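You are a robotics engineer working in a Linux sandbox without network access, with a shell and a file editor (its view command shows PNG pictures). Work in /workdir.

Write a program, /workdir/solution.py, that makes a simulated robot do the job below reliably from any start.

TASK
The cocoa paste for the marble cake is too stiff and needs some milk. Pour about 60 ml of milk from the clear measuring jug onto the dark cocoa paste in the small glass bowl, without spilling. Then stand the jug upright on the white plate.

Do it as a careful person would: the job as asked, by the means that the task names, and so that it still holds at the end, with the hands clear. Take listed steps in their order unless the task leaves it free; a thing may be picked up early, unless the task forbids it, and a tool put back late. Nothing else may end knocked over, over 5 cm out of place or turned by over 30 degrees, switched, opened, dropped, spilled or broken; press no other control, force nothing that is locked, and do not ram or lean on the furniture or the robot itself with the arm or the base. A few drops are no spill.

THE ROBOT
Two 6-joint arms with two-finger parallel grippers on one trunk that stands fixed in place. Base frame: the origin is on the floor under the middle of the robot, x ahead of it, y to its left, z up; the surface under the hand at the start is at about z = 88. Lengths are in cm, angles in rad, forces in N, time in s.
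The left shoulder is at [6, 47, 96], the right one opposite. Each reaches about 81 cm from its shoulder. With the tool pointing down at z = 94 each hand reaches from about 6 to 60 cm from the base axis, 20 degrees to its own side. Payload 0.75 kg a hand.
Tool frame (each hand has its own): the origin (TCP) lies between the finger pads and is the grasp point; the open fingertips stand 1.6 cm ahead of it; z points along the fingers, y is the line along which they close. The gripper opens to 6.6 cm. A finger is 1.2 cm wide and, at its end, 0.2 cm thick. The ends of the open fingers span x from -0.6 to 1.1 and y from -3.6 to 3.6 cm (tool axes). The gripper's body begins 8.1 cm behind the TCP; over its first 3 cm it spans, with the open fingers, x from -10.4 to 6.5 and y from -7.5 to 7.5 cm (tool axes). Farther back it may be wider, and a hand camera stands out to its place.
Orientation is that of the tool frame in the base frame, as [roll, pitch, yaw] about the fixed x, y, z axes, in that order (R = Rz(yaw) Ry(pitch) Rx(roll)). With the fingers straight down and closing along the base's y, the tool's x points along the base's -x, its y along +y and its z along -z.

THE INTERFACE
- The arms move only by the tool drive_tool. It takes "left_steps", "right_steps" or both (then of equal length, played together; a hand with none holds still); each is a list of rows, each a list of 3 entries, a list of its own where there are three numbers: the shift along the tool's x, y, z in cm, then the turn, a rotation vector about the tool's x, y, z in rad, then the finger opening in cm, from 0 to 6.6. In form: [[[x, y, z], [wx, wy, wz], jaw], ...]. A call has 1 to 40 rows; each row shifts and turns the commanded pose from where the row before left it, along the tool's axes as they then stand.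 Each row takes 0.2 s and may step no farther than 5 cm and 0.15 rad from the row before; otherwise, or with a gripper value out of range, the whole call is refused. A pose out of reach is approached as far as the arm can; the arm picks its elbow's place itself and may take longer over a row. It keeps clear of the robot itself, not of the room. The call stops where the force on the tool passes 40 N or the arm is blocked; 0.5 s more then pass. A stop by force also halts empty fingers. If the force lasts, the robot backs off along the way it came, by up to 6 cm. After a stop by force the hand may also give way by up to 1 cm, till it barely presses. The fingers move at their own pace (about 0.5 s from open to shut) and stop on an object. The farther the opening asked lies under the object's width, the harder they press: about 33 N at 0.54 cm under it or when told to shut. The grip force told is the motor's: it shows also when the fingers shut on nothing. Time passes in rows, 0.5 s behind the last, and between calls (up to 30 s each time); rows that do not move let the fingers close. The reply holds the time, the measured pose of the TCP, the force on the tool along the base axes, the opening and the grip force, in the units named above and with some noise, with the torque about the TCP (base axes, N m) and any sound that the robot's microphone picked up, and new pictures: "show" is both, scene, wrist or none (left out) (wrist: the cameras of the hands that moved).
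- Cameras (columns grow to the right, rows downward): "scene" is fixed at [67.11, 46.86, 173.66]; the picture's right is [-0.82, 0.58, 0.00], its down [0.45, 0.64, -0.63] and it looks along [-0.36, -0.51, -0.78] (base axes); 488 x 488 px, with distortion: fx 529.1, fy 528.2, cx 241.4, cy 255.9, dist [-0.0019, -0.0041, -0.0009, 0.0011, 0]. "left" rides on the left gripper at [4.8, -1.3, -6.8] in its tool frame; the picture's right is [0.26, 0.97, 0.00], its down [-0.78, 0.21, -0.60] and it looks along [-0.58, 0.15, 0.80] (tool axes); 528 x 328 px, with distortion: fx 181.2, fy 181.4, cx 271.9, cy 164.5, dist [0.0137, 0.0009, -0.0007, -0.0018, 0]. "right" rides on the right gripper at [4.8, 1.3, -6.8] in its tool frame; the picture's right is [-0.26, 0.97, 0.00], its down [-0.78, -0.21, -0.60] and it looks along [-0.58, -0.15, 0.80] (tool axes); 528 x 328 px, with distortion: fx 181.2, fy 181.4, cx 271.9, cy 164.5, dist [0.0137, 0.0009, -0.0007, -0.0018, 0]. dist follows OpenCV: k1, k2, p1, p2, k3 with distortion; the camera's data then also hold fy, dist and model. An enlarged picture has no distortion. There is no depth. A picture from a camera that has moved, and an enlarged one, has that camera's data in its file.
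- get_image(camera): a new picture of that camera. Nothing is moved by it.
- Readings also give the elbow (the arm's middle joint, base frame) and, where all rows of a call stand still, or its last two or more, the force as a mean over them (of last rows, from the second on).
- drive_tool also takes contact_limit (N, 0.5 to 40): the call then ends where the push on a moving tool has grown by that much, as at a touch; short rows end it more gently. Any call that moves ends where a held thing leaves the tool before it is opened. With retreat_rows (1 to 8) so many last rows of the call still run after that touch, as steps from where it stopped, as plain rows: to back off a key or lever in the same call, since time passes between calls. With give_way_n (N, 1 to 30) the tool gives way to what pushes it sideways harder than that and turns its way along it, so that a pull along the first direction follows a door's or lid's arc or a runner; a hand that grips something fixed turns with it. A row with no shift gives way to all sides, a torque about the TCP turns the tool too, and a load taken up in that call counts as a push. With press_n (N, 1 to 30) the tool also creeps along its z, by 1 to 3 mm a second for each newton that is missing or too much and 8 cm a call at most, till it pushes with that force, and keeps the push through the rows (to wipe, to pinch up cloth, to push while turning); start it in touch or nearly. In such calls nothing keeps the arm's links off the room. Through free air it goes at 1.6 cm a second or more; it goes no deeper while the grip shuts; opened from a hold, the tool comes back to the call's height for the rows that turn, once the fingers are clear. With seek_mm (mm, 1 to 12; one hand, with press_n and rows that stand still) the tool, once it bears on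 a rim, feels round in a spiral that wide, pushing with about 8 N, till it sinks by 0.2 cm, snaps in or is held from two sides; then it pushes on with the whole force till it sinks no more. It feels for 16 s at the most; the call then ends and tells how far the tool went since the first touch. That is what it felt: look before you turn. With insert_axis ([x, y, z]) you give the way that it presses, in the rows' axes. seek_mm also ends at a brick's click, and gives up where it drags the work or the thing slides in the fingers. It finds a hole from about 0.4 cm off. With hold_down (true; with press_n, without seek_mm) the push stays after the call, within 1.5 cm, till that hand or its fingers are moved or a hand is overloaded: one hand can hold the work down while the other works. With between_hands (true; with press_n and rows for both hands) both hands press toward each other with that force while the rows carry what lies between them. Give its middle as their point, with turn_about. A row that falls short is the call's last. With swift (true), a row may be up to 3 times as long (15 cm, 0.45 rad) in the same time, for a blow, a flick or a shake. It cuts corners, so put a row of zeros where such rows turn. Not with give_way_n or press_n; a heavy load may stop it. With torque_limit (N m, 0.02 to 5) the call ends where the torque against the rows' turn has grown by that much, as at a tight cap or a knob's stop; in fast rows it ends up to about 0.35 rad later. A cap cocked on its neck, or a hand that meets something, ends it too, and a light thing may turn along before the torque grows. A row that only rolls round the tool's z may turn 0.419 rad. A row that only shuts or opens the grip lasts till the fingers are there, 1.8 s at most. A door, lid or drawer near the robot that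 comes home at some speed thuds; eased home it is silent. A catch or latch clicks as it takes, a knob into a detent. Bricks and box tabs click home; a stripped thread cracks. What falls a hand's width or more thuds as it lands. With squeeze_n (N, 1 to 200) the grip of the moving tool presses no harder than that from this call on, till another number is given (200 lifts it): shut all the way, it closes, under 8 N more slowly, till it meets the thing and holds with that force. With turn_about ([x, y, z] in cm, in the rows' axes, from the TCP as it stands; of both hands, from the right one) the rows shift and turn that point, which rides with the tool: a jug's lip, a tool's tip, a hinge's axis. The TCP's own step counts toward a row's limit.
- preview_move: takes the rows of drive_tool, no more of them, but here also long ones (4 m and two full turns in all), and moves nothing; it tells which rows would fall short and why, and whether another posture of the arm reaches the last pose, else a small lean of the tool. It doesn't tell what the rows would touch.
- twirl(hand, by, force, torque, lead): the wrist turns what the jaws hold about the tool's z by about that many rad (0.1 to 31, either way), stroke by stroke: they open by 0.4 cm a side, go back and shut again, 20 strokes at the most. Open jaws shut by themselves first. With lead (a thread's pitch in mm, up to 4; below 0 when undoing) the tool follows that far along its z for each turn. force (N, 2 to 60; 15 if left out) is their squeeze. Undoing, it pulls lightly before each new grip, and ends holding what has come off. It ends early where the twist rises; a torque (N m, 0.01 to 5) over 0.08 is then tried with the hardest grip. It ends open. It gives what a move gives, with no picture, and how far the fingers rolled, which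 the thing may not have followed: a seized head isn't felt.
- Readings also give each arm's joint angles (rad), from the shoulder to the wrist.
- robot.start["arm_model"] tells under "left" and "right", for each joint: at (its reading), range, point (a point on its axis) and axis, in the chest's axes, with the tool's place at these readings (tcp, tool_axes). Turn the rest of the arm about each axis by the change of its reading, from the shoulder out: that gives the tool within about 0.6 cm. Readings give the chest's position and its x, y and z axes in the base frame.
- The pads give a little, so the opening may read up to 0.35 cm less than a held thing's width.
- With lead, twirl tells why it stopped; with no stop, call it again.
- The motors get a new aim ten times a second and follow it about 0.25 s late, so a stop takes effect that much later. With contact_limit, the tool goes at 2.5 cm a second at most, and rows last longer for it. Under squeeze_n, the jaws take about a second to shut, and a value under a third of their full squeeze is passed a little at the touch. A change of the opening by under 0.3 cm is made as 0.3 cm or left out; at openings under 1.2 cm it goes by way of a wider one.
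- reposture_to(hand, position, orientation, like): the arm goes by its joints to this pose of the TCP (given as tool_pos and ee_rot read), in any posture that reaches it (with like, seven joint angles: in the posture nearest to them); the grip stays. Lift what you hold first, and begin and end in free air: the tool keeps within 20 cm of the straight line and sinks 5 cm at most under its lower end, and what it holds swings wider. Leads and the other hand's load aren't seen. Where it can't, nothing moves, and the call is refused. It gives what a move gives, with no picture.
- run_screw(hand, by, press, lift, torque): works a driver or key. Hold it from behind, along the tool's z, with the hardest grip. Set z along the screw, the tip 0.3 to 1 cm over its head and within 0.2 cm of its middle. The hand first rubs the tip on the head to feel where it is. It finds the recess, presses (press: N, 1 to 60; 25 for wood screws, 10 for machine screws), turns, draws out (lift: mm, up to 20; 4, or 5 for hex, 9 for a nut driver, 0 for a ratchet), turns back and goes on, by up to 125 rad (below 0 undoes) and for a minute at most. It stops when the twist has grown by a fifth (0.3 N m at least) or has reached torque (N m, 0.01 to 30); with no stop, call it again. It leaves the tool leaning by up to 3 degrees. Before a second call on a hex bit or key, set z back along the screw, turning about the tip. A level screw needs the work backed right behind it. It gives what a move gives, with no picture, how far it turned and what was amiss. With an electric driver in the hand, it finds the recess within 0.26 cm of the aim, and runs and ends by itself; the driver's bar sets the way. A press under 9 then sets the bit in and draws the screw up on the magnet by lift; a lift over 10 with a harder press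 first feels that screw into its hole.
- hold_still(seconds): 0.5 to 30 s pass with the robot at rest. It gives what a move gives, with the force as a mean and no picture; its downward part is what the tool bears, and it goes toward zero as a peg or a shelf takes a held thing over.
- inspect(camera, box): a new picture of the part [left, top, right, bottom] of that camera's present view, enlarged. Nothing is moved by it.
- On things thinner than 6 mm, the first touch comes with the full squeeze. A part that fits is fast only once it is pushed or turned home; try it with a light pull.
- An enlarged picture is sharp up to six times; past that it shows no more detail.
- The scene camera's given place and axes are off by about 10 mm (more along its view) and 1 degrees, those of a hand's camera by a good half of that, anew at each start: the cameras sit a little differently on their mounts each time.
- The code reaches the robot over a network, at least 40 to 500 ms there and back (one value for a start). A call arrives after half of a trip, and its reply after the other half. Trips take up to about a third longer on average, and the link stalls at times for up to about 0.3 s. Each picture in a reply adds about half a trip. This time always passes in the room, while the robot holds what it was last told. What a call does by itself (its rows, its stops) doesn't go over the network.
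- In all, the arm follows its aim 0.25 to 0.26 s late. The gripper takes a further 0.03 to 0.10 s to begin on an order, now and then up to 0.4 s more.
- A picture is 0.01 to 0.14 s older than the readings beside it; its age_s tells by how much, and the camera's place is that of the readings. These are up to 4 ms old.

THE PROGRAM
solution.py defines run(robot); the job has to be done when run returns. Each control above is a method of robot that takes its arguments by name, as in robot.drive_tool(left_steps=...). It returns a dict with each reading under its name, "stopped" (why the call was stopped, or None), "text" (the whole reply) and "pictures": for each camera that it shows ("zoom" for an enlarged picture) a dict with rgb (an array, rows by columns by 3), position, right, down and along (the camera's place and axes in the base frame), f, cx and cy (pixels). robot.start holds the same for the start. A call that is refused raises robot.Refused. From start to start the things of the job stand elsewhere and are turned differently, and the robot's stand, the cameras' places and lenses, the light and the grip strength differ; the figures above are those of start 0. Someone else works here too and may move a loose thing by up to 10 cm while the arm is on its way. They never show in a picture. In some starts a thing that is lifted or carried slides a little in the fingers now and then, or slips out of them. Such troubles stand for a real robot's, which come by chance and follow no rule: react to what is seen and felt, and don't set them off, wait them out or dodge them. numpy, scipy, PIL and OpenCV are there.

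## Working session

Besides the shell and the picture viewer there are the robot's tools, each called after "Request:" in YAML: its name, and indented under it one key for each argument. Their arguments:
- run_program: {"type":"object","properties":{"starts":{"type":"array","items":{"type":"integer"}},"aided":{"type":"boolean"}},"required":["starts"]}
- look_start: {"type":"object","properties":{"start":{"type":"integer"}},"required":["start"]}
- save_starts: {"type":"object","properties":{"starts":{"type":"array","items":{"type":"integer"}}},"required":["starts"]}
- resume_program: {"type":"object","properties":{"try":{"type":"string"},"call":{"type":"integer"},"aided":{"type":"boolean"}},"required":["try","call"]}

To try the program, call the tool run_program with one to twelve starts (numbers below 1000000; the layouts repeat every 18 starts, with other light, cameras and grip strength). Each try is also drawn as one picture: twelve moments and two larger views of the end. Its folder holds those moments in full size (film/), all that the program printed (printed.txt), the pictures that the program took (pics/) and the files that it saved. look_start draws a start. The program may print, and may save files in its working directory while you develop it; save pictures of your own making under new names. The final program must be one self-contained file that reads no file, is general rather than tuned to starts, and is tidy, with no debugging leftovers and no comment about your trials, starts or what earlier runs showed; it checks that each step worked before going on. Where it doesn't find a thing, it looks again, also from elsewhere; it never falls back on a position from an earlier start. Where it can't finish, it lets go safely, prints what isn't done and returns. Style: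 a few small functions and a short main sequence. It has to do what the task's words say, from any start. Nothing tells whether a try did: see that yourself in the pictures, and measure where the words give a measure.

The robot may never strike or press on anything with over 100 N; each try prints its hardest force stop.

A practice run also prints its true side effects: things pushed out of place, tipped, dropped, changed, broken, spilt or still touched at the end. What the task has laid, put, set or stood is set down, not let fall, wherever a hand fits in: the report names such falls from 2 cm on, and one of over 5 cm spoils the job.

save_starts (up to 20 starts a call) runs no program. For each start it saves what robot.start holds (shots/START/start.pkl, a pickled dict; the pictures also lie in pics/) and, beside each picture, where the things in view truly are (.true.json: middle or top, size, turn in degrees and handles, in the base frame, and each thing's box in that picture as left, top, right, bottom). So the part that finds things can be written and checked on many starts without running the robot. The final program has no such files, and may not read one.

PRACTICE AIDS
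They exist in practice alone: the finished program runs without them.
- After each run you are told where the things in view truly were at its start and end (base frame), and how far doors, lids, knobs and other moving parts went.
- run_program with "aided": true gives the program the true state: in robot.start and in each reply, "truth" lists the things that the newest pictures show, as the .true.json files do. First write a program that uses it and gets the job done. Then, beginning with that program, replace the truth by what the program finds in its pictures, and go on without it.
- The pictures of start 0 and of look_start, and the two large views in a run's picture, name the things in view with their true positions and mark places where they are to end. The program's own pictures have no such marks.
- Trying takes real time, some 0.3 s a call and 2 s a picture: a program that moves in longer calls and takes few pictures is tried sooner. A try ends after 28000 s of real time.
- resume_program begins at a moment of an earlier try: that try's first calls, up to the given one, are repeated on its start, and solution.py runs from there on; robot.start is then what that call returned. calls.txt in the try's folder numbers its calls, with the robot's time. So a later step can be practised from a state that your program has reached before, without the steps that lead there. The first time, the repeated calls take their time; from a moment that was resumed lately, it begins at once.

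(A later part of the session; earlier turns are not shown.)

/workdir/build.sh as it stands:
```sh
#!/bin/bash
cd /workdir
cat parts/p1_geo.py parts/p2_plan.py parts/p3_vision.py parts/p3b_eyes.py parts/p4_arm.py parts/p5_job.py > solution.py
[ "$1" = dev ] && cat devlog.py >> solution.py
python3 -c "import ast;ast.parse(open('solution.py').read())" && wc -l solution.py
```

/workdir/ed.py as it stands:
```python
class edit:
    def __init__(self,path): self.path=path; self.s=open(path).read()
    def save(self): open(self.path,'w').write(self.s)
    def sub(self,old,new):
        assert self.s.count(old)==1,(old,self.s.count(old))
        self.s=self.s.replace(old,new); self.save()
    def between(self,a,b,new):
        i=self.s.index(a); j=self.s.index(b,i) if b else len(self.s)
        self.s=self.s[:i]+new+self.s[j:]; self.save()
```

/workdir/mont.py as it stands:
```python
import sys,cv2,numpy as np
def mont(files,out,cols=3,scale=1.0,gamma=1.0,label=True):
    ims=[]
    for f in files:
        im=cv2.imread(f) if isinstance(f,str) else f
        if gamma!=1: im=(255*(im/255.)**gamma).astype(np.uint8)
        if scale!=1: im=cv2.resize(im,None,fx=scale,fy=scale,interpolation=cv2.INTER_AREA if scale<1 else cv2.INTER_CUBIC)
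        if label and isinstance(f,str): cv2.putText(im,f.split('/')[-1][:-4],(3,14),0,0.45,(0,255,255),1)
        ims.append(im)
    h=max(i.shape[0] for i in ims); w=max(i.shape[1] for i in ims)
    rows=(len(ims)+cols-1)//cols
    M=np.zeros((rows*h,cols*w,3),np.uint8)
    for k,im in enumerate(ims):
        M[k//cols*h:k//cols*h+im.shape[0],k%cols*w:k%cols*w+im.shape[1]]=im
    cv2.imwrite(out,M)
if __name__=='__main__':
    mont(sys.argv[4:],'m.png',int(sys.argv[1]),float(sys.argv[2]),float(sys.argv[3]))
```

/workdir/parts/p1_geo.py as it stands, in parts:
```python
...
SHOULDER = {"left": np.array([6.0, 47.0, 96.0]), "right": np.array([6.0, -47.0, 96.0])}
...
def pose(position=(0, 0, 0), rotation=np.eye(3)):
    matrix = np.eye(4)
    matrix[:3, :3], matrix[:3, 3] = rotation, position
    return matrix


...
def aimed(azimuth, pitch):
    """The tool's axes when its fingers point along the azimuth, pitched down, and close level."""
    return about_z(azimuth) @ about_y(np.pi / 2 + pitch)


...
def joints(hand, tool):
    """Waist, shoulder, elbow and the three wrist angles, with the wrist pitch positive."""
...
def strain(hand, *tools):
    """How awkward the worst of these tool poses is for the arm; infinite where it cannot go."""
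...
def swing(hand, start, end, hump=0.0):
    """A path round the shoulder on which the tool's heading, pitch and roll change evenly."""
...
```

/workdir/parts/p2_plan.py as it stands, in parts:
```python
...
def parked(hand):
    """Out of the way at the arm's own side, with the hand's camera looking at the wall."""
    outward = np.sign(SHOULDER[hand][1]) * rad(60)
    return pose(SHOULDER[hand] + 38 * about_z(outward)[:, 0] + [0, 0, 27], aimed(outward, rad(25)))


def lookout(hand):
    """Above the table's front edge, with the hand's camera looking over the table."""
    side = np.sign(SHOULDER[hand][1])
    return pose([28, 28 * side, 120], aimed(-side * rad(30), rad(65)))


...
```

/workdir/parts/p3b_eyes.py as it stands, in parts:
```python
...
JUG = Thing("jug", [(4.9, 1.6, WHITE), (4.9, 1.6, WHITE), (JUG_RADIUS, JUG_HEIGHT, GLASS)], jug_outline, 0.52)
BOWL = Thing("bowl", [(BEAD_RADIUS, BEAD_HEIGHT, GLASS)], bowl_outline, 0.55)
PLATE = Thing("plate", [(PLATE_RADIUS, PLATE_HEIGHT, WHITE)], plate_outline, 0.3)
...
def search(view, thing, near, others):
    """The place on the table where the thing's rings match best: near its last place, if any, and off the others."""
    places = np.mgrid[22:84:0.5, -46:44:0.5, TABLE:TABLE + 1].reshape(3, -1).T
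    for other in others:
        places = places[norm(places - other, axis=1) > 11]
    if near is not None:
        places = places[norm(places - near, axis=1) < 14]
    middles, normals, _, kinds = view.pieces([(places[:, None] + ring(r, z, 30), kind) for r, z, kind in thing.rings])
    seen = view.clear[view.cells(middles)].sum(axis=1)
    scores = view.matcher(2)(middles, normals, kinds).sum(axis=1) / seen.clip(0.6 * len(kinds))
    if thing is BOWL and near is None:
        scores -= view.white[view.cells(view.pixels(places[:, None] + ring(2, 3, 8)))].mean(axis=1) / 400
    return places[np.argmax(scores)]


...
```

Request:
run_program:
  starts: [0,2,10,14]
  aided: true

```text
start 0: the program ran to its end; ended at 59 s after 30 calls; force stops 0; side effects: none; picture: runs/018_start0/film.png
truly, at the start (base frame, cm): measuring jug middle [39.1, 23.6, 95.2], turned 83.0 degrees; small glass bowl middle [46.6, -14.2, 92.5], turned -17.0 degrees; side plate middle [64.0, 16.0, 89.0], turned -90.0 degrees; oven glove middle [35.7, -76.9, 89.4], turned -86.0 degrees; whisk middle [53.5, 36.0, 90.7], turned -87.0 degrees; pastry brush middle [63.0, -44.5, 88.6], turned -2.0 degrees
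truly, at the end (base frame, cm): measuring jug middle [39.1, 23.6, 95.2], turned 83.0 degrees; small glass bowl middle [46.6, -14.2, 92.5], turned -17.0 degrees; side plate middle [64.0, 16.0, 89.0], turned -90.0 degrees; oven glove middle [35.7, -76.9, 89.4], turned -86.0 degrees; kitchen scale tare button middle [41.6, 74.2, 89.9], slid to -0.0 (shut 0.0, open 0.2); kitchen scale middle [50.0, 80.0, 88.9], turned -88.0 degrees
truly, parts that move: kitchen scale tare button slides from 0 (shut) to 2 (open) mm: -0 at the start, -0 to -0 on the way, -0 at the end
left [3.6 3. ] [2.7 3.4] None
right [ 1.  -2.2] [2.3 0.5] [0.8 0.1]

start 2: the program ran to its end; ended at 56 s after 30 calls; force stops 0; side effects: none; picture: runs/018_start2/film.png
truly, at the start (base frame, cm): measuring jug middle [36.5, -5.5, 95.2], turned -176.0 degrees; small glass bowl middle [51.4, -30.8, 92.5], turned -74.0 degrees; side plate middle [64.0, 1.0, 89.0], turned -90.0 degrees; kitchen scale tare button middle [41.6, 59.2, 89.9], slid to -0.0 (shut 0.0, open 0.2); kitchen scale middle [50.0, 65.0, 88.9], turned -88.0 degrees; whisk middle [53.5, 21.0, 90.7], turned -87.0 degrees
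truly, at the end (base frame, cm): measuring jug middle [36.5, -5.5, 95.2], turned -176.0 degrees; small glass bowl middle [51.4, -30.8, 92.5], turned -74.0 degrees; side plate middle [64.0, 1.0, 89.0], turned -90.0 degrees; oven glove middle [35.6, -91.9, 89.4], turned -86.0 degrees; kitchen scale tare button middle [41.6, 59.2, 89.9], slid to -0.0 (shut 0.0, open 0.2); kitchen scale middle [50.0, 65.0, 88.9], turned -88.0 degrees
truly, parts that move: kitchen scale tare button slides from 0 (shut) to 2 (open) mm: -0 at the start, -0 to -0 on the way, -0 at the end
left [-2.4 -1. ] [-2.3 -1.1] None
right [ 0.  -2.1] [-0.5 -1.6] [-1.2 -1.8]

start 10: the program ran to its end; ended at 68 s after 30 calls; force stops 0; side effects: none; picture: runs/018_start10/film.png
truly, at the start (base frame, cm): measuring jug middle [33.7, 11.8, 95.2], turned -97.0 degrees; small glass bowl middle [32.7, -21.1, 92.5], turned -81.0 degrees; side plate middle [64.0, 6.0, 89.0], turned -90.0 degrees; whisk middle [53.5, 26.0, 90.7], turned -87.0 degrees
truly, at the end (base frame, cm): measuring jug middle [33.7, 11.8, 95.2], turned -97.0 degrees; small glass bowl middle [32.7, -21.1, 92.5], turned -81.0 degrees; side plate middle [64.0, 6.0, 89.0], turned -90.0 degrees; oven glove middle [35.6, -86.9, 89.4], turned -86.0 degrees; kitchen scale tare button middle [41.6, 64.2, 89.9], slid to -0.0 (shut 0.0, open 0.2); kitchen scale middle [50.0, 70.0, 88.9], turned -88.0 degrees
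truly, parts that move: kitchen scale tare button slides from 0 (shut) to 2 (open) mm: -0 at the start, -0 to -0 on the way, -0 at the end
left [5.5 0. ] [3.8 1.6] [2.4 2.9]
right [ 1.6 -4.5] [ 4.1 -2.3] [ 3.5 -2.2]

start 14: the program ran to its end; ended at 54 s after 30 calls; force stops 0; side effects: none; picture: runs/018_start14/film.png
truly, at the start (base frame, cm): measuring jug middle [43.6, 17.4, 95.2], turned -174.0 degrees; small glass bowl middle [56.3, -18.0, 92.5], turned -143.0 degrees; side plate middle [69.0, 11.0, 89.0], turned -90.0 degrees; oven glove middle [40.7, -81.9, 89.4], turned -86.0 degrees
truly, at the end (base frame, cm): measuring jug middle [43.6, 17.4, 95.2], turned -174.0 degrees; small glass bowl middle [56.3, -18.0, 92.5], turned -143.0 degrees; side plate middle [69.0, 11.0, 89.0], turned -90.0 degrees; oven glove middle [40.7, -81.9, 89.4], turned -86.0 degrees; kitchen scale tare button middle [46.6, 69.2, 89.9], slid to -0.0 (shut 0.0, open 0.2); kitchen scale middle [55.0, 75.0, 88.9], turned -88.0 degrees
truly, parts that move: kitchen scale tare button slides from 0 (shut) to 2 (open) mm: -0 at the start, -0 to -0 on the way, -0 at the end
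left [-0.9 -2.1] [-1.  -1.9] [-0.6 32.1]
right None [-1.3 -1.5] [ 0.1 -0.5]
```

```bash
cd /workdir; grep -A7 lookout runs/018_start14/dev.txt | cut -c1-120; python3 mont.py 3 1 1 runs/018_start14/look_left.jpg runs/018_start14/o006.jpg runs/018_start14/look_right.jpg runs/018_start0/look_left.jpg runs/018_start0/o006.jpg runs/018_start2/look_left.jpg
```

```text
  27.8 lookout left [ 27.79  28.52 120.12]
  27.8   o004 plate [68.58 10.49 86.59] 0.72 TRUE [69.0, 11.0, 89.0] yaw -90.0 tilt 0 z [88.0, 90.0]
  27.8   o005 fit_st [44.35 17.5  87.49] yaw -174.5 tilt 0.4 ml 125.2 g 0.83 w 0.70 moved 0.1 1deg TRUE [43.6, 17.4, 95.
  27.8   o006 bowl [56.56 15.61 88.93] 0.58 TRUE [56.3, -18.0, 92.5] yaw -143.0 tilt 0 z [88.0, 97.0]
  43.9 lookout right [ 27.85 -28.1  119.81]
  43.9   o007 plate [37.57 43.67 87.86] 0.15 TRUE [69.0, 11.0, 89.0] yaw -90.0 tilt 0 z [88.0, 90.0]
  43.9   o008 fit_st [44.04 17.93 86.99] yaw -172.0 tilt 1.8 ml 131.8 g 0.78 w 0.77 moved 0.1 1deg TRUE [43.6, 17.4, 95.
  43.9   o009 bowl [ 57.29 -16.99  87.86] 0.81 TRUE [56.3, -18.0, 92.5] yaw -143.0 tilt 0 z [88.0, 97.0]
```

View /workdir/m.png

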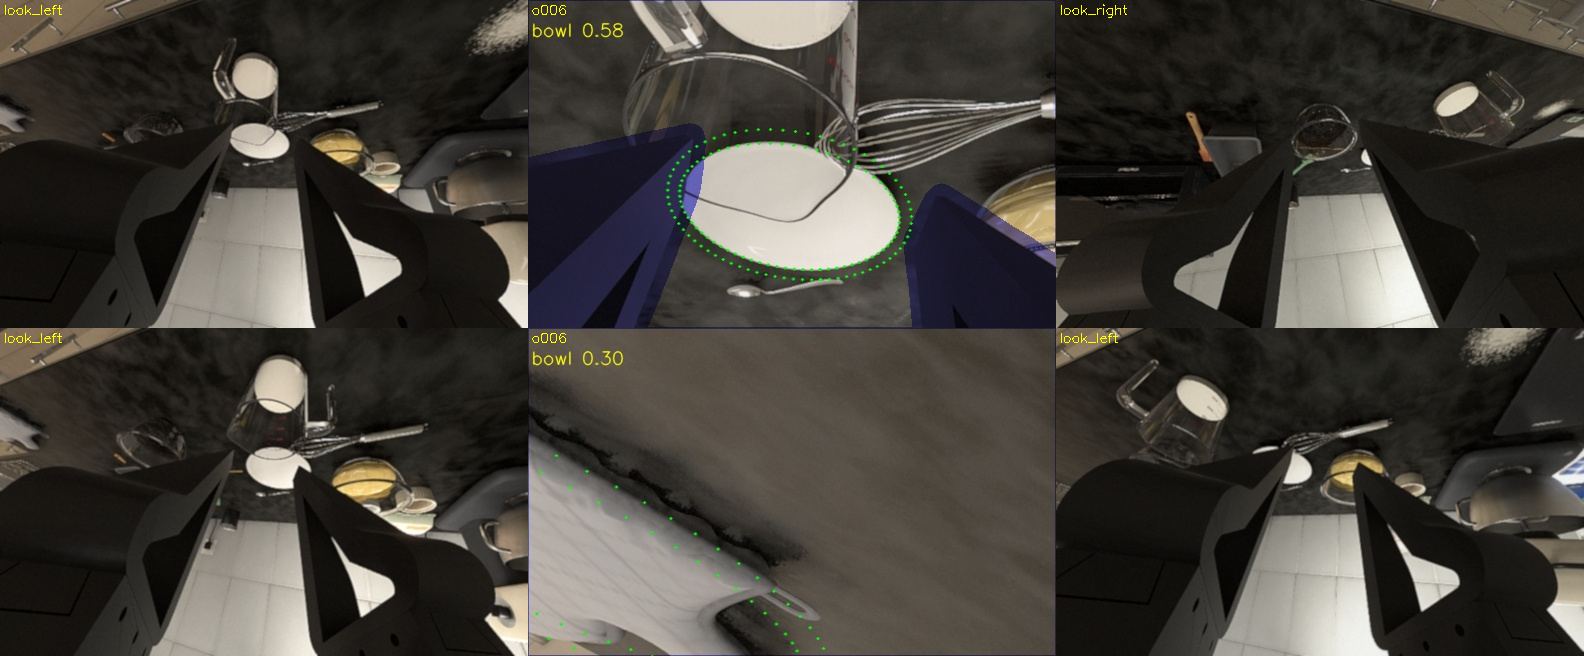

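```bash
cd /workdir; python3 - <<'E'
from ed import edit
e=edit('parts/p2_plan.py')
e.sub('pose([28, 28 * side, 120], aimed(-side * rad(30), rad(65)))','pose([28, 28 * side, 123], aimed(-side * rad(35), rad(52)))')
e=edit('parts/p3b_eyes.py')
e.sub('bowl_outline, 0.55)','bowl_outline, 0.6)')
e.sub('axis=1) > 11]','axis=1) > 13.5]')
E
python3 - <<'E'
from dev import *
for h in SHOULDER: print(strain(h,*[swing(h,parked(h),lookout(h))(u) for u in np.linspace(0,1,20)]), joints(h,lookout(h)))
E
./build.sh dev
```

```text
0.0 [-0.79 -0.52  1.62  0.11  1.39 -0.16]
0.0 [ 0.79 -0.52  1.62 -0.11  1.39  0.16]
1206 solution.py
```

Request:
run_program:
  starts: [200,201,202,203,210,211,212,213,214,215,216,217]

```text
start 200: the program ran to its end; ended at 293 s after 138 calls; force stops 0; side effects: none; picture: runs/019_start200/film.png
truly, at the start (base frame, cm): measuring jug middle [36.5, -5.5, 95.2], turned -176.0 degrees; small glass bowl middle [51.4, -30.8, 92.5], turned -74.0 degrees; side plate middle [64.0, 1.0, 89.0], turned -90.0 degrees; kitchen scale tare button middle [41.6, 59.2, 89.9], slid to -0.0 (shut 0.0, open 0.2); kitchen scale middle [50.0, 65.0, 88.9], turned -88.0 degrees; whisk middle [53.5, 21.0, 90.7], turned -87.0 degrees
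truly, at the end (base frame, cm): measuring jug middle [63.4, 1.8, 95.9], turned -155.0 degrees; small glass bowl middle [51.4, -30.8, 92.5], turned -74.0 degrees; side plate middle [64.0, 1.0, 89.0], turned -90.0 degrees; kitchen scale tare button middle [41.6, 59.2, 89.9], slid to -0.0 (shut 0.0, open 0.2); kitchen scale middle [50.0, 65.0, 88.9], turned -88.0 degrees
truly, parts that move: kitchen scale tare button slides from 0 (shut) to 2 (open) mm: -0 at the start, -0 to -0 on the way, -0 at the end; baking cupboard drawer slides from 0 (shut) to 475 (open) mm: 0 at the start, 0 to 0 on the way, 0 at the end
Poured 64 ml.

start 201: the program ran to its end; ended at 361 s after 193 calls; force stops 0; side effects: none; picture: runs/019_start201/film.png
truly, at the start (base frame, cm): measuring jug middle [36.0, -6.7, 95.2], turned -3.0 degrees; small glass bowl middle [49.5, -28.8, 92.5], turned -111.0 degrees; side plate middle [64.0, 1.0, 89.0], turned -90.0 degrees; kitchen scale tare button middle [41.6, 59.2, 89.9], slid to -0.0 (shut 0.0, open 0.2); kitchen scale middle [50.0, 65.0, 88.9], turned -88.0 degrees; whisk middle [53.5, 21.0, 90.7], turned -87.0 degrees
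truly, at the end (base frame, cm): measuring jug middle [63.2, 0.1, 95.9], turned -136.0 degrees; small glass bowl middle [49.5, -28.8, 92.5], turned -111.0 degrees; side plate middle [64.0, 1.0, 89.0], turned -90.0 degrees; oven glove middle [35.6, -91.9, 89.4], turned -86.0 degrees; kitchen scale tare button middle [41.6, 59.2, 89.9], slid to -0.0 (shut 0.0, open 0.2); kitchen scale middle [50.0, 65.0, 88.9], turned -88.0 degrees
truly, parts that move: kitchen scale tare button slides from 0 (shut) to 2 (open) mm: -0 at the start, -0 to -0 on the way, -0 at the end; baking cupboard drawer slides from 0 (shut) to 475 (open) mm: 0 at the start, 0 to 0 on the way, 0 at the end
Poured 57 ml.

start 202: the program ran to its end; ended at 223 s after 119 calls; force stops 0; side effects: none; picture: runs/019_start202/film.png
truly, at the start (base frame, cm): measuring jug middle [36.0, 18.0, 95.2], turned 84.0 degrees; small glass bowl middle [38.8, -5.3, 92.5], turned -178.0 degrees; side plate middle [64.0, 6.0, 89.0], turned -90.0 degrees; whisk middle [53.5, 26.0, 90.7], turned -87.0 degrees; loaf tin middle [65.5, -44.5, 91.5], turned 2.0 degrees; pastry brush middle [63.0, -54.5, 88.6], turned -2.0 degrees
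truly, at the end (base frame, cm): measuring jug middle [62.8, 5.3, 95.9], turned -150.0 degrees; small glass bowl middle [38.8, -5.3, 92.5], turned -178.0 degrees; side plate middle [64.0, 6.0, 89.0], turned -90.0 degrees; oven glove middle [35.7, -86.9, 89.4], turned -86.0 degrees; kitchen scale tare button middle [41.6, 64.2, 89.9], slid to -0.0 (shut 0.0, open 0.2); kitchen scale middle [50.0, 70.0, 88.9], turned -88.0 degrees
truly, parts that move: kitchen scale tare button slides from 0 (shut) to 2 (open) mm: -0 at the start, -0 to -0 on the way, -0 at the end; top tool cabinet drawer slides from 0 (shut) to 475 (open) mm: 0 at the start, 0 to 0 on the way, 0 at the end; baking cupboard drawer slides from 0 (shut) to 475 (open) mm: 0 at the start, 0 to 0 on the way, 0 at the end
Poured 59 ml.

start 203: the program ran to its end; ended at 359 s after 164 calls; force stops 0; side effects: none; picture: runs/019_start203/film.png
truly, at the start (base frame, cm): measuring jug middle [37.2, 11.7, 95.2], turned -173.0 degrees; small glass bowl middle [44.0, -9.8, 92.5], turned -45.0 degrees; side plate middle [69.0, 11.0, 89.0], turned -90.0 degrees; oven glove middle [40.7, -81.9, 89.4], turned -86.0 degrees
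truly, at the end (base frame, cm): measuring jug middle [67.5, 10.4, 95.9], turned -152.0 degrees; small glass bowl middle [44.0, -9.8, 92.5], turned -45.0 degrees; side plate middle [69.0, 11.0, 89.0], turned -90.0 degrees; oven glove middle [40.7, -81.9, 89.4], turned -86.0 degrees; kitchen scale middle [55.0, 75.0, 88.9], turned -88.0 degrees
truly, parts that move: baking cupboard drawer slides from 0 (shut) to 475 (open) mm: 0 at the start, 0 to 0 on the way, 0 at the end; kitchen scale tare button slides from 0 (shut) to 2 (open) mm: -0 at the start, -0 to -0 on the way, -0 at the end
Poured 58 ml.

start 210: the program ran to its end; ended at 374 s after 195 calls; force stops 0; side effects: none; picture: runs/019_start210/film.png
truly, at the start (base frame, cm): measuring jug middle [48.3, 9.7, 95.2], turned 89.0 degrees; small glass bowl middle [42.9, -12.0, 92.5], turned -16.0 degrees; side plate middle [69.0, 21.0, 89.0], turned -90.0 degrees
truly, at the end (base frame, cm): measuring jug middle [68.1, 19.4, 95.9], turned -133.0 degrees; small glass bowl middle [42.9, -12.0, 92.5], turned -16.0 degrees; side plate middle [69.0, 21.0, 89.0], turned -90.0 degrees; kitchen scale tare button middle [46.6, 79.2, 89.9], slid to -0.0 (shut 0.0, open 0.2); kitchen scale middle [55.0, 85.0, 88.9], turned -88.0 degrees
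truly, parts that move: kitchen scale tare button slides from 0 (shut) to 2 (open) mm: -0 at the start, -0 to -0 on the way, -0 at the end; baking cupboard drawer slides from 0 (shut) to 475 (open) mm: 0 at the start, 0 to 0 on the way, 0 at the end
Poured 62 ml.

start 211: the program ran to its end; ended at 246 s after 131 calls; force stops 0; side effects: none; picture: runs/019_start211/film.png
truly, at the start (base frame, cm): measuring jug middle [31.9, 14.0, 95.2], turned 73.0 degrees; small glass bowl middle [42.8, -9.6, 92.5], turned 155.0 degrees; side plate middle [64.0, 16.0, 89.0], turned -90.0 degrees; oven glove middle [35.7, -76.9, 89.4], turned -86.0 degrees; whisk middle [53.5, 36.0, 90.7], turned -87.0 degrees; pastry brush middle [63.0, -44.5, 88.6], turned -2.0 degrees
truly, at the end (base frame, cm): measuring jug middle [63.1, 15.1, 95.9], turned -147.0 degrees; small glass bowl middle [42.8, -9.6, 92.5], turned 155.0 degrees; side plate middle [64.0, 16.0, 89.0], turned -90.0 degrees; kitchen scale tare button middle [41.6, 74.2, 89.9], slid to -0.0 (shut 0.0, open 0.2); kitchen scale middle [50.0, 80.0, 88.9], turned -88.0 degrees
truly, parts that move: kitchen scale tare button slides from 0 (shut) to 2 (open) mm: -0 at the start, -0 to -0 on the way, -0 at the end; baking cupboard drawer slides from 0 (shut) to 475 (open) mm: 0 at the start, 0 to 0 on the way, 0 at the end
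Poured 61 ml.

start 212: the program ran to its end; ended at 411 s after 171 calls; force stops 0; side effects: none; picture: runs/019_start212/film.png
truly, at the start (base frame, cm): measuring jug middle [43.6, 17.4, 95.2], turned -174.0 degrees; small glass bowl middle [56.3, -18.0, 92.5], turned -143.0 degrees; side plate middle [69.0, 11.0, 89.0], turned -90.0 degrees; oven glove middle [40.7, -81.9, 89.4], turned -86.0 degrees
truly, at the end (base frame, cm): measuring jug middle [67.7, 9.9, 95.9], turned -151.0 degrees; small glass bowl middle [56.3, -18.0, 92.5], turned -143.0 degrees; side plate middle [69.0, 11.0, 89.0], turned -90.0 degrees; kitchen scale tare button middle [46.6, 69.2, 89.9], slid to -0.0 (shut 0.0, open 0.2)
truly, parts that move: kitchen scale tare button slides from 0 (shut) to 2 (open) mm: -0 at the start, -0 to -0 on the way, -0 at the end; baking cupboard drawer slides from 0 (shut) to 475 (open) mm: 0 at the start, 0 to 0 on the way, 0 at the end
Poured 64 ml.

start 213: the program ran to its end; ended at 282 s after 143 calls; force stops 0; side effects: none; picture: runs/019_start213/film.png
truly, at the start (base frame, cm): measuring jug middle [36.9, 4.9, 95.2], turned -80.0 degrees; small glass bowl middle [37.0, -19.1, 92.5], turned 4.0 degrees; side plate middle [64.0, 6.0, 89.0], turned -90.0 degrees; kitchen scale tare button middle [41.6, 64.2, 89.9], slid to -0.0 (shut 0.0, open 0.2); whisk middle [53.5, 26.0, 90.7], turned -87.0 degrees; kitchen scale middle [50.0, 70.0, 88.9], turned -88.0 degrees
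truly, at the end (base frame, cm): measuring jug middle [63.4, 6.1, 95.9], turned -150.0 degrees; small glass bowl middle [37.0, -19.1, 92.5], turned 4.0 degrees; side plate middle [64.0, 6.0, 89.0], turned -90.0 degrees; oven glove middle [35.7, -86.9, 89.4], turned -86.0 degrees; kitchen scale tare button middle [41.6, 64.2, 89.9], slid to -0.0 (shut 0.0, open 0.2); kitchen scale middle [50.0, 70.0, 88.9], turned -88.0 degrees
truly, parts that move: kitchen scale tare button slides from 0 (shut) to 2 (open) mm: -0 at the start, -0 to -0 on the way, -0 at the end; baking cupboard drawer slides from 0 (shut) to 475 (open) mm: 0 at the start, 0 to 0 on the way, 0 at the end
Poured 64 ml.

start 214: the program ran to its end; ended at 389 s after 185 calls; force stops 3, the hardest at 43 N; side effects: jug is still touched; picture: runs/019_start214/film.png
truly, at the start (base frame, cm): measuring jug middle [35.2, 15.1, 95.2], turned -115.0 degrees; small glass bowl middle [34.3, -14.3, 92.5], turned 122.0 degrees; side plate middle [64.0, 16.0, 89.0], turned -90.0 degrees; oven glove middle [35.7, -76.9, 89.4], turned -86.0 degrees; whisk middle [53.5, 36.0, 90.7], turned -87.0 degrees; pastry brush middle [63.0, -44.5, 88.6], turned -2.0 degrees
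truly, at the end (base frame, cm): measuring jug middle [32.4, 42.4, 96.0], turned 24.0 degrees; small glass bowl middle [34.3, -14.3, 92.5], turned 122.0 degrees; side plate middle [64.0, 16.0, 89.0], turned -90.0 degrees; whisk middle [53.5, 36.0, 90.7], turned -87.0 degrees; large glass bowl middle [68.0, 40.0, 93.2], turned -90.0 degrees; kitchen scale tare button middle [41.6, 74.2, 89.9], slid to -0.0 (shut 0.0, open 0.2); top tool cabinet drawer middle [48.8, 66.5, 76.2], slid to 0.0 (shut 0.0, open 47.5); oven glove middle [35.7, -76.9, 89.4], turned -86.0 degrees; kitchen scale middle [50.0, 80.0, 88.9], turned -88.0 degrees; second tool cabinet drawer middle [48.8, 66.5, 62.2], slid to 0.0 (shut 0.0, open 47.5); cream ramekin middle [80.5, 56.5, 90.3], turned -90.0 degrees
truly, parts that move: kitchen scale tare button slides from 0 (shut) to 2 (open) mm: -0 at the start, -0 to -0 on the way, -0 at the end; top tool cabinet drawer slides from 0 (shut) to 475 (open) mm: 0 at the start, 0 to 0 on the way, 0 at the end; second tool cabinet drawer slides from 0 (shut) to 475 (open) mm: 0 at the start, 0 to 0 on the way, 0 at the end; stand mixer beater turns from 0 (shut) to 180 (open) degrees: 0 at the start, 0 to 0 on the way, 0 at the end; egg box lid turns from 0 (shut) to 150 (open) degrees: -0 at the start, -0 to -0 on the way, -0 at the end
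Trying again: the bowl is not to be seen.
Trying again: the bowl has been moved.
Trying again: the bowl has been moved.
Trying again: the bowl is not to be seen.
Trying again: the left arm was stopped: stopped in row 3 (left hand): the force on the tool passed its limit at 40 N (the readings are from after the stop); the commanded pose is now the measured one.
Trying again: the left arm was stopped: stopped in row 3 (left hand): the force on the tool passed its limit at 41 N (the readings are from after the stop); the commanded pose is now the measured one.
Not done: pouring the milk and standing the jug on the plate.

start 215: the program ran to its end; ended at 566 s after 313 calls; force stops 0; side effects: none; picture: runs/019_start215/film.png
truly, at the start (base frame, cm): measuring jug middle [38.1, 9.7, 95.2], turned 22.0 degrees; small glass bowl middle [38.9, -21.7, 92.5], turned 159.0 degrees; side plate middle [64.0, 6.0, 89.0], turned -90.0 degrees; kitchen scale tare button middle [41.6, 64.2, 89.9], slid to -0.0 (shut 0.0, open 0.2); whisk middle [53.5, 26.0, 90.7], turned -87.0 degrees; kitchen scale middle [50.0, 70.0, 88.9], turned -88.0 degrees
truly, at the end (base frame, cm): measuring jug middle [62.6, 4.7, 95.9], turned -136.0 degrees; small glass bowl middle [38.9, -21.7, 92.5], turned 159.0 degrees; side plate middle [64.0, 6.0, 89.0], turned -90.0 degrees; kitchen scale tare button middle [41.6, 64.2, 89.9], slid to -0.0 (shut 0.0, open 0.2); kitchen scale middle [50.0, 70.0, 88.9], turned -88.0 degrees
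truly, parts that move: kitchen scale tare button slides from 0 (shut) to 2 (open) mm: -0 at the start, -0 to -0 on the way, -0 at the end; top tool cabinet drawer slides from 0 (shut) to 475 (open) mm: 0 at the start, 0 to 0 on the way, 0 at the end; baking cupboard drawer slides from 0 (shut) to 475 (open) mm: 0 at the start, 0 to 0 on the way, 0 at the end
Trying again: the milk in the jug is not to be seen.
Poured 62 ml.

start 216: the program ran to its end; ended at 390 s after 198 calls; force stops 0; side effects: none; picture: runs/019_start216/film.png
truly, at the start (base frame, cm): measuring jug middle [39.1, 23.6, 95.2], turned 83.0 degrees; small glass bowl middle [46.6, -14.2, 92.5], turned -17.0 degrees; side plate middle [64.0, 16.0, 89.0], turned -90.0 degrees; oven glove middle [35.7, -76.9, 89.4], turned -86.0 degrees; whisk middle [53.5, 36.0, 90.7], turned -87.0 degrees; pastry brush middle [63.0, -44.5, 88.6], turned -2.0 degrees
truly, at the end (base frame, cm): measuring jug middle [62.8, 15.2, 95.9], turned -146.0 degrees; small glass bowl middle [46.6, -14.2, 92.5], turned -17.0 degrees; side plate middle [64.0, 16.0, 89.0], turned -90.0 degrees; kitchen scale tare button middle [41.6, 74.2, 89.9], slid to -0.0 (shut 0.0, open 0.2); kitchen scale middle [50.0, 80.0, 88.9], turned -88.0 degrees
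truly, parts that move: kitchen scale tare button slides from 0 (shut) to 2 (open) mm: -0 at the start, -0 to -0 on the way, -0 at the end; baking cupboard drawer slides from 0 (shut) to 475 (open) mm: 0 at the start, 0 to 0 on the way, 0 at the end; top tool cabinet drawer slides from 0 (shut) to 475 (open) mm: 0 at the start, 0 to 0 on the way, 0 at the end
Trying again: the bowl has been moved.
Poured 60 ml.

start 217: the program ran to its end; ended at 333 s after 165 calls; force stops 0; side effects: none; picture: runs/019_start217/film.png
truly, at the start (base frame, cm): measuring jug middle [39.9, 2.5, 95.2], turned 78.0 degrees; small glass bowl middle [35.6, -20.4, 92.5], turned -79.0 degrees; side plate middle [64.0, 6.0, 89.0], turned -90.0 degrees; kitchen scale tare button middle [41.6, 64.2, 89.9], slid to -0.0 (shut 0.0, open 0.2); whisk middle [53.5, 26.0, 90.7], turned -87.0 degrees; kitchen scale middle [50.0, 70.0, 88.9], turned -88.0 degrees
truly, at the end (base frame, cm): measuring jug middle [63.0, 5.9, 95.9], turned -154.0 degrees; small glass bowl middle [35.6, -20.4, 92.5], turned -79.0 degrees; side plate middle [64.0, 6.0, 89.0], turned -90.0 degrees; oven glove middle [35.7, -86.9, 89.4], turned -86.0 degrees; kitchen scale tare button middle [41.6, 64.2, 89.9], slid to -0.0 (shut 0.0, open 0.2); kitchen scale middle [50.0, 70.0, 88.9], turned -88.0 degrees
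truly, parts that move: kitchen scale tare button slides from 0 (shut) to 2 (open) mm: -0 at the start, -0 to -0 on the way, -0 at the end; baking cupboard drawer slides from 0 (shut) to 475 (open) mm: 0 at the start, 0 to 0 on the way, 0 at the end
Poured 63 ml.
```

```bash
cd /workdir; grep -v "^left_\|^right_\|^chest" runs/019_start214/dev.txt | cut -c1-140 | head -110
```

```text
   0.0 survey
   1.9     jaw left 3.6 gap 3.60 [ 29.    20.37 117.69] 
  11.6     jaw right 3.6 gap 3.60 [ 30.02 -46.95 115.85] 
  16.5   o001 plate [62.95 16.5  86.23] 0.67 
  16.5   o002 fit_st [34.71 16.07 86.16] yaw -115.1 tilt 1.1 ml 130.6 g 0.84 w 0.73 moved 0.1 1deg 
  16.5   o003 bowl [67.34 43.27 87.68] 0.70 
  16.5 pick_up Grip(hand='left', side=1)
  33.7   o004 bowl [67.34 43.32 87.72] 0.70 
  33.7   o005 aim_at [33.31 18.44 84.86] yaw -113.5 tilt 5.8 ml 108.1 g 0.73 w 0.40 moved 3.6 6deg 
  38.1   o006 aim_at [34.44 19.35 85.23] yaw -113.8 tilt 5.7 ml 138.3 g 0.63 w 0.76 moved 1.4 1deg 
  43.5     settle 1 calls, off 0.13 [ 0.05 -0.06  0.11] lead [-0.06  0.11 -0.71] 0.9deg F [-0.9, -2.6, 7.0] gap 3.60
  43.5   o007 aim_at [35.4  19.57 86.12] yaw -114.2 tilt 5.1 ml 120.1 g 0.54 w 0.34 moved 1.2 1deg 
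  48.4     settle 3 calls, off 0.19 [ 0.06  0.12 -0.14] lead [-0.08 -0.09  0.9 ] 1.6deg F [0.3, -6.4, -8.6] gap 3.60
  48.4   o008 aim_at [35.41 19.31 86.31] yaw -113.5 tilt 5.5 ml 131.0 g 0.55 w 0.70 moved 0.4 1deg 
  52.8     settle 2 calls, off 0.09 [ 0.05 -0.06 -0.03] lead [ 0.01 -0.15 -0.17] 0.5deg F [-5.2, 12.7, 2.1] gap 3.60
  54.7     jaw left 0.0 gap 0.95 [32.53 10.79 96.02] 
  54.7   o009 align_ [34.65 15.85 87.71] yaw -114.7 tilt 0.9 ml 134.9 g 0.82 w 0.72 moved 4.1 5deg 
  54.7 carry [41.8 28.4 88. ] yaw 160.0 tilt 0.0 6.0
  54.7   o010 bowl [68.2  45.08 87.7 ] 0.70 
  75.9 put_down [41.8 28.4 88. ]
  75.9   o011 watch [39.28 29.6  92.  ] yaw 158.0 tilt 6.0 ml 135.0 g 0.62 w 0.62 moved 2.7 6deg 
  75.9   o012 watch [39.23 29.47 91.84] yaw 157.8 tilt 6.2 ml 135.4 g 0.62 w 0.62 moved 2.7 7deg 
  75.9   o013 watch [39.28 29.6  91.99] yaw 158.1 tilt 5.9 ml 134.9 g 0.62 w 0.62 moved 2.7 6deg 
  80.5     settle 2 calls, off 0.13 [ 0.05  0.05 -0.11] lead [ 0.22 -0.18  0.28] 1.6deg F [-13.7, -1.9, -3.9] gap 0.95
  80.5   o014 watch [41.33 28.15 91.81] yaw 156.3 tilt 0.9 ml 132.5 g 0.66 w 0.59 moved 0.3 2deg 
  84.1     settle 2 calls, off 0.12 [ 0.05 -0.09  0.06] lead [-0.08  0.05 -0.31] 0.6deg F [2.1, -0.8, 2.8] gap 0.95
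  85.8     settle 1 calls, off 0.07 [-0.04 -0.05  0.  ] lead [-0.03  0.1  -0.31] 0.5deg F [2.7, 0.2, 2.7] gap 0.95
  85.8 withdraw
  88.1     jaw left 3.6 gap 3.55 [35.25 31.91 98.71] 
 104.3 look_round
 104.3   o015 bowl [68.2  45.08 87.71] 0.71 
 104.3   o016 plate [63.8  17.89 87.72] 0.73 
 104.3   o017 fit_st [41.42 28.38 88.05] yaw 156.2 tilt 1.2 ml 130.0 g 0.86 w 0.74 moved 0.1 1deg 
 104.3 pick_up Grip(hand='left', side=-1)
 117.5   o018 bowl [68.2  45.12 87.75] 0.70 
 117.5   o019 aim_at [38.69 28.08 85.46] yaw 158.4 tilt 4.6 ml 109.5 g 0.71 w 0.54 moved 3.0 5deg 
 121.4   o020 aim_at [38.92 28.74 85.35] yaw 160.1 tilt 5.9 ml 141.0 g 0.63 w 0.74 moved 0.7 2deg 
 127.0     settle 2 calls, off 0.13 [-0.02 -0.   -0.13] lead [-0.09  0.28 -0.14] 1.2deg F [1.8, -3.4, 2.8] gap 3.55
 127.0   o021 aim_at [39.38 28.88 85.72] yaw 160.2 tilt 6.1 ml 115.0 g 0.50 w 0.04 moved 0.6 1deg 
 131.3     settle 3 calls, off 0.19 [ 0.04  0.13 -0.12] lead [-0.02 -0.18  0.79] 1.9deg F [1.4, -3.1, -7.6] gap 3.55
 131.3   o022 aim_at [39.36 28.78 85.83] yaw 160.3 tilt 6.5 ml 115.4 g 0.51 w 0.03 moved 0.1 0deg 
 135.5     settle 2 calls, off 0.17 [0.02 0.02 0.15] lead [-0.08  0.14  0.35] 0.3deg F [6.0, -10.9, -2.2] gap 3.55
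 137.4     jaw left 0.0 gap 0.85 [31.25 32.71 95.7 ] 
 137.4   o023 align_ [40.99 28.33 87.82] yaw 157.9 tilt 1.2 ml 128.2 g 0.85 w 0.71 moved 1.9 6deg 
 137.4 pour
 137.4 carry [ 67.48  45.68 106.44] yaw 130.0 tilt 0.0
 137.4   o024 bowl [67.67 45.42 87.72] 0.70 
 150.5   o025 bowl [67.67 45.42 87.75] 0.45 
 150.5   o026 bowl [67.32 44.   87.24] 0.45 
 158.5   o027 bowl [65.03 46.04 87.89] 0.52 
 158.5   o028 bowl [63.46 44.15 88.09] 0.59 
 166.4 let_go
 166.4 carry [33.27 41.38 88.  ] yaw 60.0 tilt 0.0 6.0
 166.4   o029 bowl [67.67 45.42 87.74] 0.45 
 166.4   o030 bowl [67.32 44.06 87.32] 0.44 
 181.3 put_down [33.27 41.38 88.  ]
 181.3   o031 watch [30.3  42.78 91.18] yaw 54.6 tilt 5.3 ml 121.2 g 0.56 w 0.35 moved 3.1 7deg 
 181.3   o032 watch [30.2  42.7  90.72] yaw 54.3 tilt 9.2 ml 134.2 g 0.65 w 0.34 moved 3.3 10deg 
 181.3   o033 watch [30.34 42.94 91.02] yaw 54.2 tilt 9.0 ml 134.2 g 0.63 w 0.35 moved 2.9 10deg 
 186.7     settle 2 calls, off 0.18 [ 0.03  0.05 -0.17] lead [ 0.27 -0.    0.69] 0.6deg F [-7.8, -5.6, -5.0] gap 0.88
 186.7   o034 watch [33.3  41.74 92.13] yaw 55.0 tilt 0.7 ml 135.5 g 0.64 w 0.29 moved 0.4 1deg 
 190.7     settle 2 calls, off 0.10 [ 0.03 -0.03 -0.01] lead [-0.01  0.01 -0.07] 1.2deg F [-0.6, 0.5, 2.2] gap 0.88
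 192.4     settle 1 calls, off 0.04 [ 0.02 -0.01  0.01] lead [-0.03  0.01 -0.08] 1.0deg F [1.3, 1.0, 4.4] gap 0.88
 192.4 withdraw
 194.6     jaw left 3.6 gap 3.58 [40.94 49.85 99.  ] 
 207.5 look_round
 207.5   o035 bowl [67.67 45.4  87.69] 0.70 
 207.5   o036 plate [63.27 18.25 87.75] 0.72 
 207.5   o037 fit_st [32.72 40.54 87.29] yaw 54.4 tilt 1.0 ml 139.8 g 0.88 w 0.59 moved 0.1 0deg 
 207.5 pick_up Grip(hand='left', side=-1)
 217.2   o038 bowl [67.67 45.42 87.72] 0.70 
 217.2   o039 aim_at [37.87 39.06 91.53] yaw 60.4 tilt 3.9 ml 134.0 g 0.71 w 0.55 moved 5.1 7deg 
 220.6   o040 aim_at [37.4  39.56 91.3 ] yaw 60.4 tilt 4.3 ml 122.6 g 0.62 w 0.46 moved 0.8 1deg 
 225.4     settle 1 calls, off 0.21 [ 0.03 -0.07  0.19] lead [-0.01 -0.05 -0.32] 0.8deg F [-1.8, 1.9, 7.0] gap 3.58
 225.4   o041 aim_at [37.5  39.62 91.16] yaw 61.0 tilt 4.8 ml 115.0 g 0.40 w 0.20 moved 0.3 1deg 
 225.4   o042 aim_at [36.7  40.59 90.85] yaw 60.6 tilt 4.4 ml 115.0 g 0.56 w 0.00 moved 1.4 0deg 
 228.1     settle 1 calls, off 0.24 [ 0.18 -0.15 -0.05] lead [-0.19  0.1  -0.28] 1.0deg F [3.2, -2.4, 5.2] gap 3.58
 228.1   o043 aim_at [36.8  40.86 90.78] yaw 60.5 tilt 4.5 ml 115.1 g 0.52 w 0.04 moved 0.3 0deg 
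 232.4     settle 2 calls, off 0.09 [-0.01  0.09 -0.01] lead [0.25 0.12 0.11] 1.0deg F [-10.5, -4.7, 0.7] gap 3.58
 234.8     jaw left 0.0 gap 0.82 [41.35 49.85 99.6 ] 
 234.8   o044 align_ [33.44 41.77 88.37] yaw 54.2 tilt 0.8 ml 129.1 g 0.67 w 0.22 moved 3.1 8deg 
 234.8 pour
 234.8 carry [ 68.8   45.87 106.44] yaw 90.0 tilt 0.0
 234.8   o045 bowl [68.8  45.58 87.73] 0.70 
 246.6   o046 bowl [68.78 44.63 87.27] 0.41 
 246.6   o047 bowl [68.31 44.08 87.8 ] 0.44 
 254.6   o048 bowl [66.   44.8  88.12] 0.42 
 254.6   o049 bowl [63.44 44.12 88.1 ] 0.61 
 262.5 pour
 262.5 carry [ 63.2   44.32 106.44] yaw 140.0 tilt 0.0
 262.5   o050 bowl [64.83 41.81 87.77] 0.30 
 262.5   o051 bowl [68.38 44.46 87.78] 0.42 
 272.5   o052 bowl [63.56 45.1  88.23] 0.23 
 272.5   o053 bowl [68.9 44.5 86.9] 0.47 
 280.7   o054 bowl [63.47 44.39 88.05] 0.63 
 280.7   o055 bowl [59.34 31.87 87.66] 0.57 
 288.7   o056 watch [ 63.42  44.61 104.  ] yaw 136.4 tilt 6.4 ml 125.3 g 0.69 w 0.55 moved 0.9 6deg 
 288.7   o057 watch [ 63.42  44.68 104.03] yaw 136.3 tilt 6.7 ml 126.8 g 0.68 w 0.56 moved 1.0 7deg 
 288.7   o058 watch [ 63.42  44.61 104.  ] yaw 136.4 tilt 6.4 ml 125.2 g 0.69 w 0.55 moved 0.9 6deg 
 293.0     settle 1 calls, off 0.41 [-0.09 -0.11 -0.38] lead [-0.63  0.16  2.62] 4.0deg F [5.3, -1.2, -8.0] gap 0.82
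 299.3   o059 watch [ 56.13  51.66 107.65] yaw 145.8 tilt 43.6 ml 143.5 g 0.79 w 0.58 moved 1.4 6deg 
 299.3   o060 bowl [67.86 44.78 87.21] 0.57 
 299.3   o061 bowl [68.86 44.46 87.08] 0.63 
 299.3 pour
 299.3 carry [ 68.86  44.76 106.44] yaw 90.0 tilt 0.0
 308.1   o062 bowl [68.79 45.48 87.64] 0.66 
 316.0   o063 bowl [68.8  45.49 87.65] 0.46 
 316.0   o064 bowl [68.42 44.35 87.56] 0.43 
 324.2   o065 bowl [65.8  45.29 88.1 ] 0.39 
 324.2   o066 bowl [63.42 44.46 88.04] 0.59 
```

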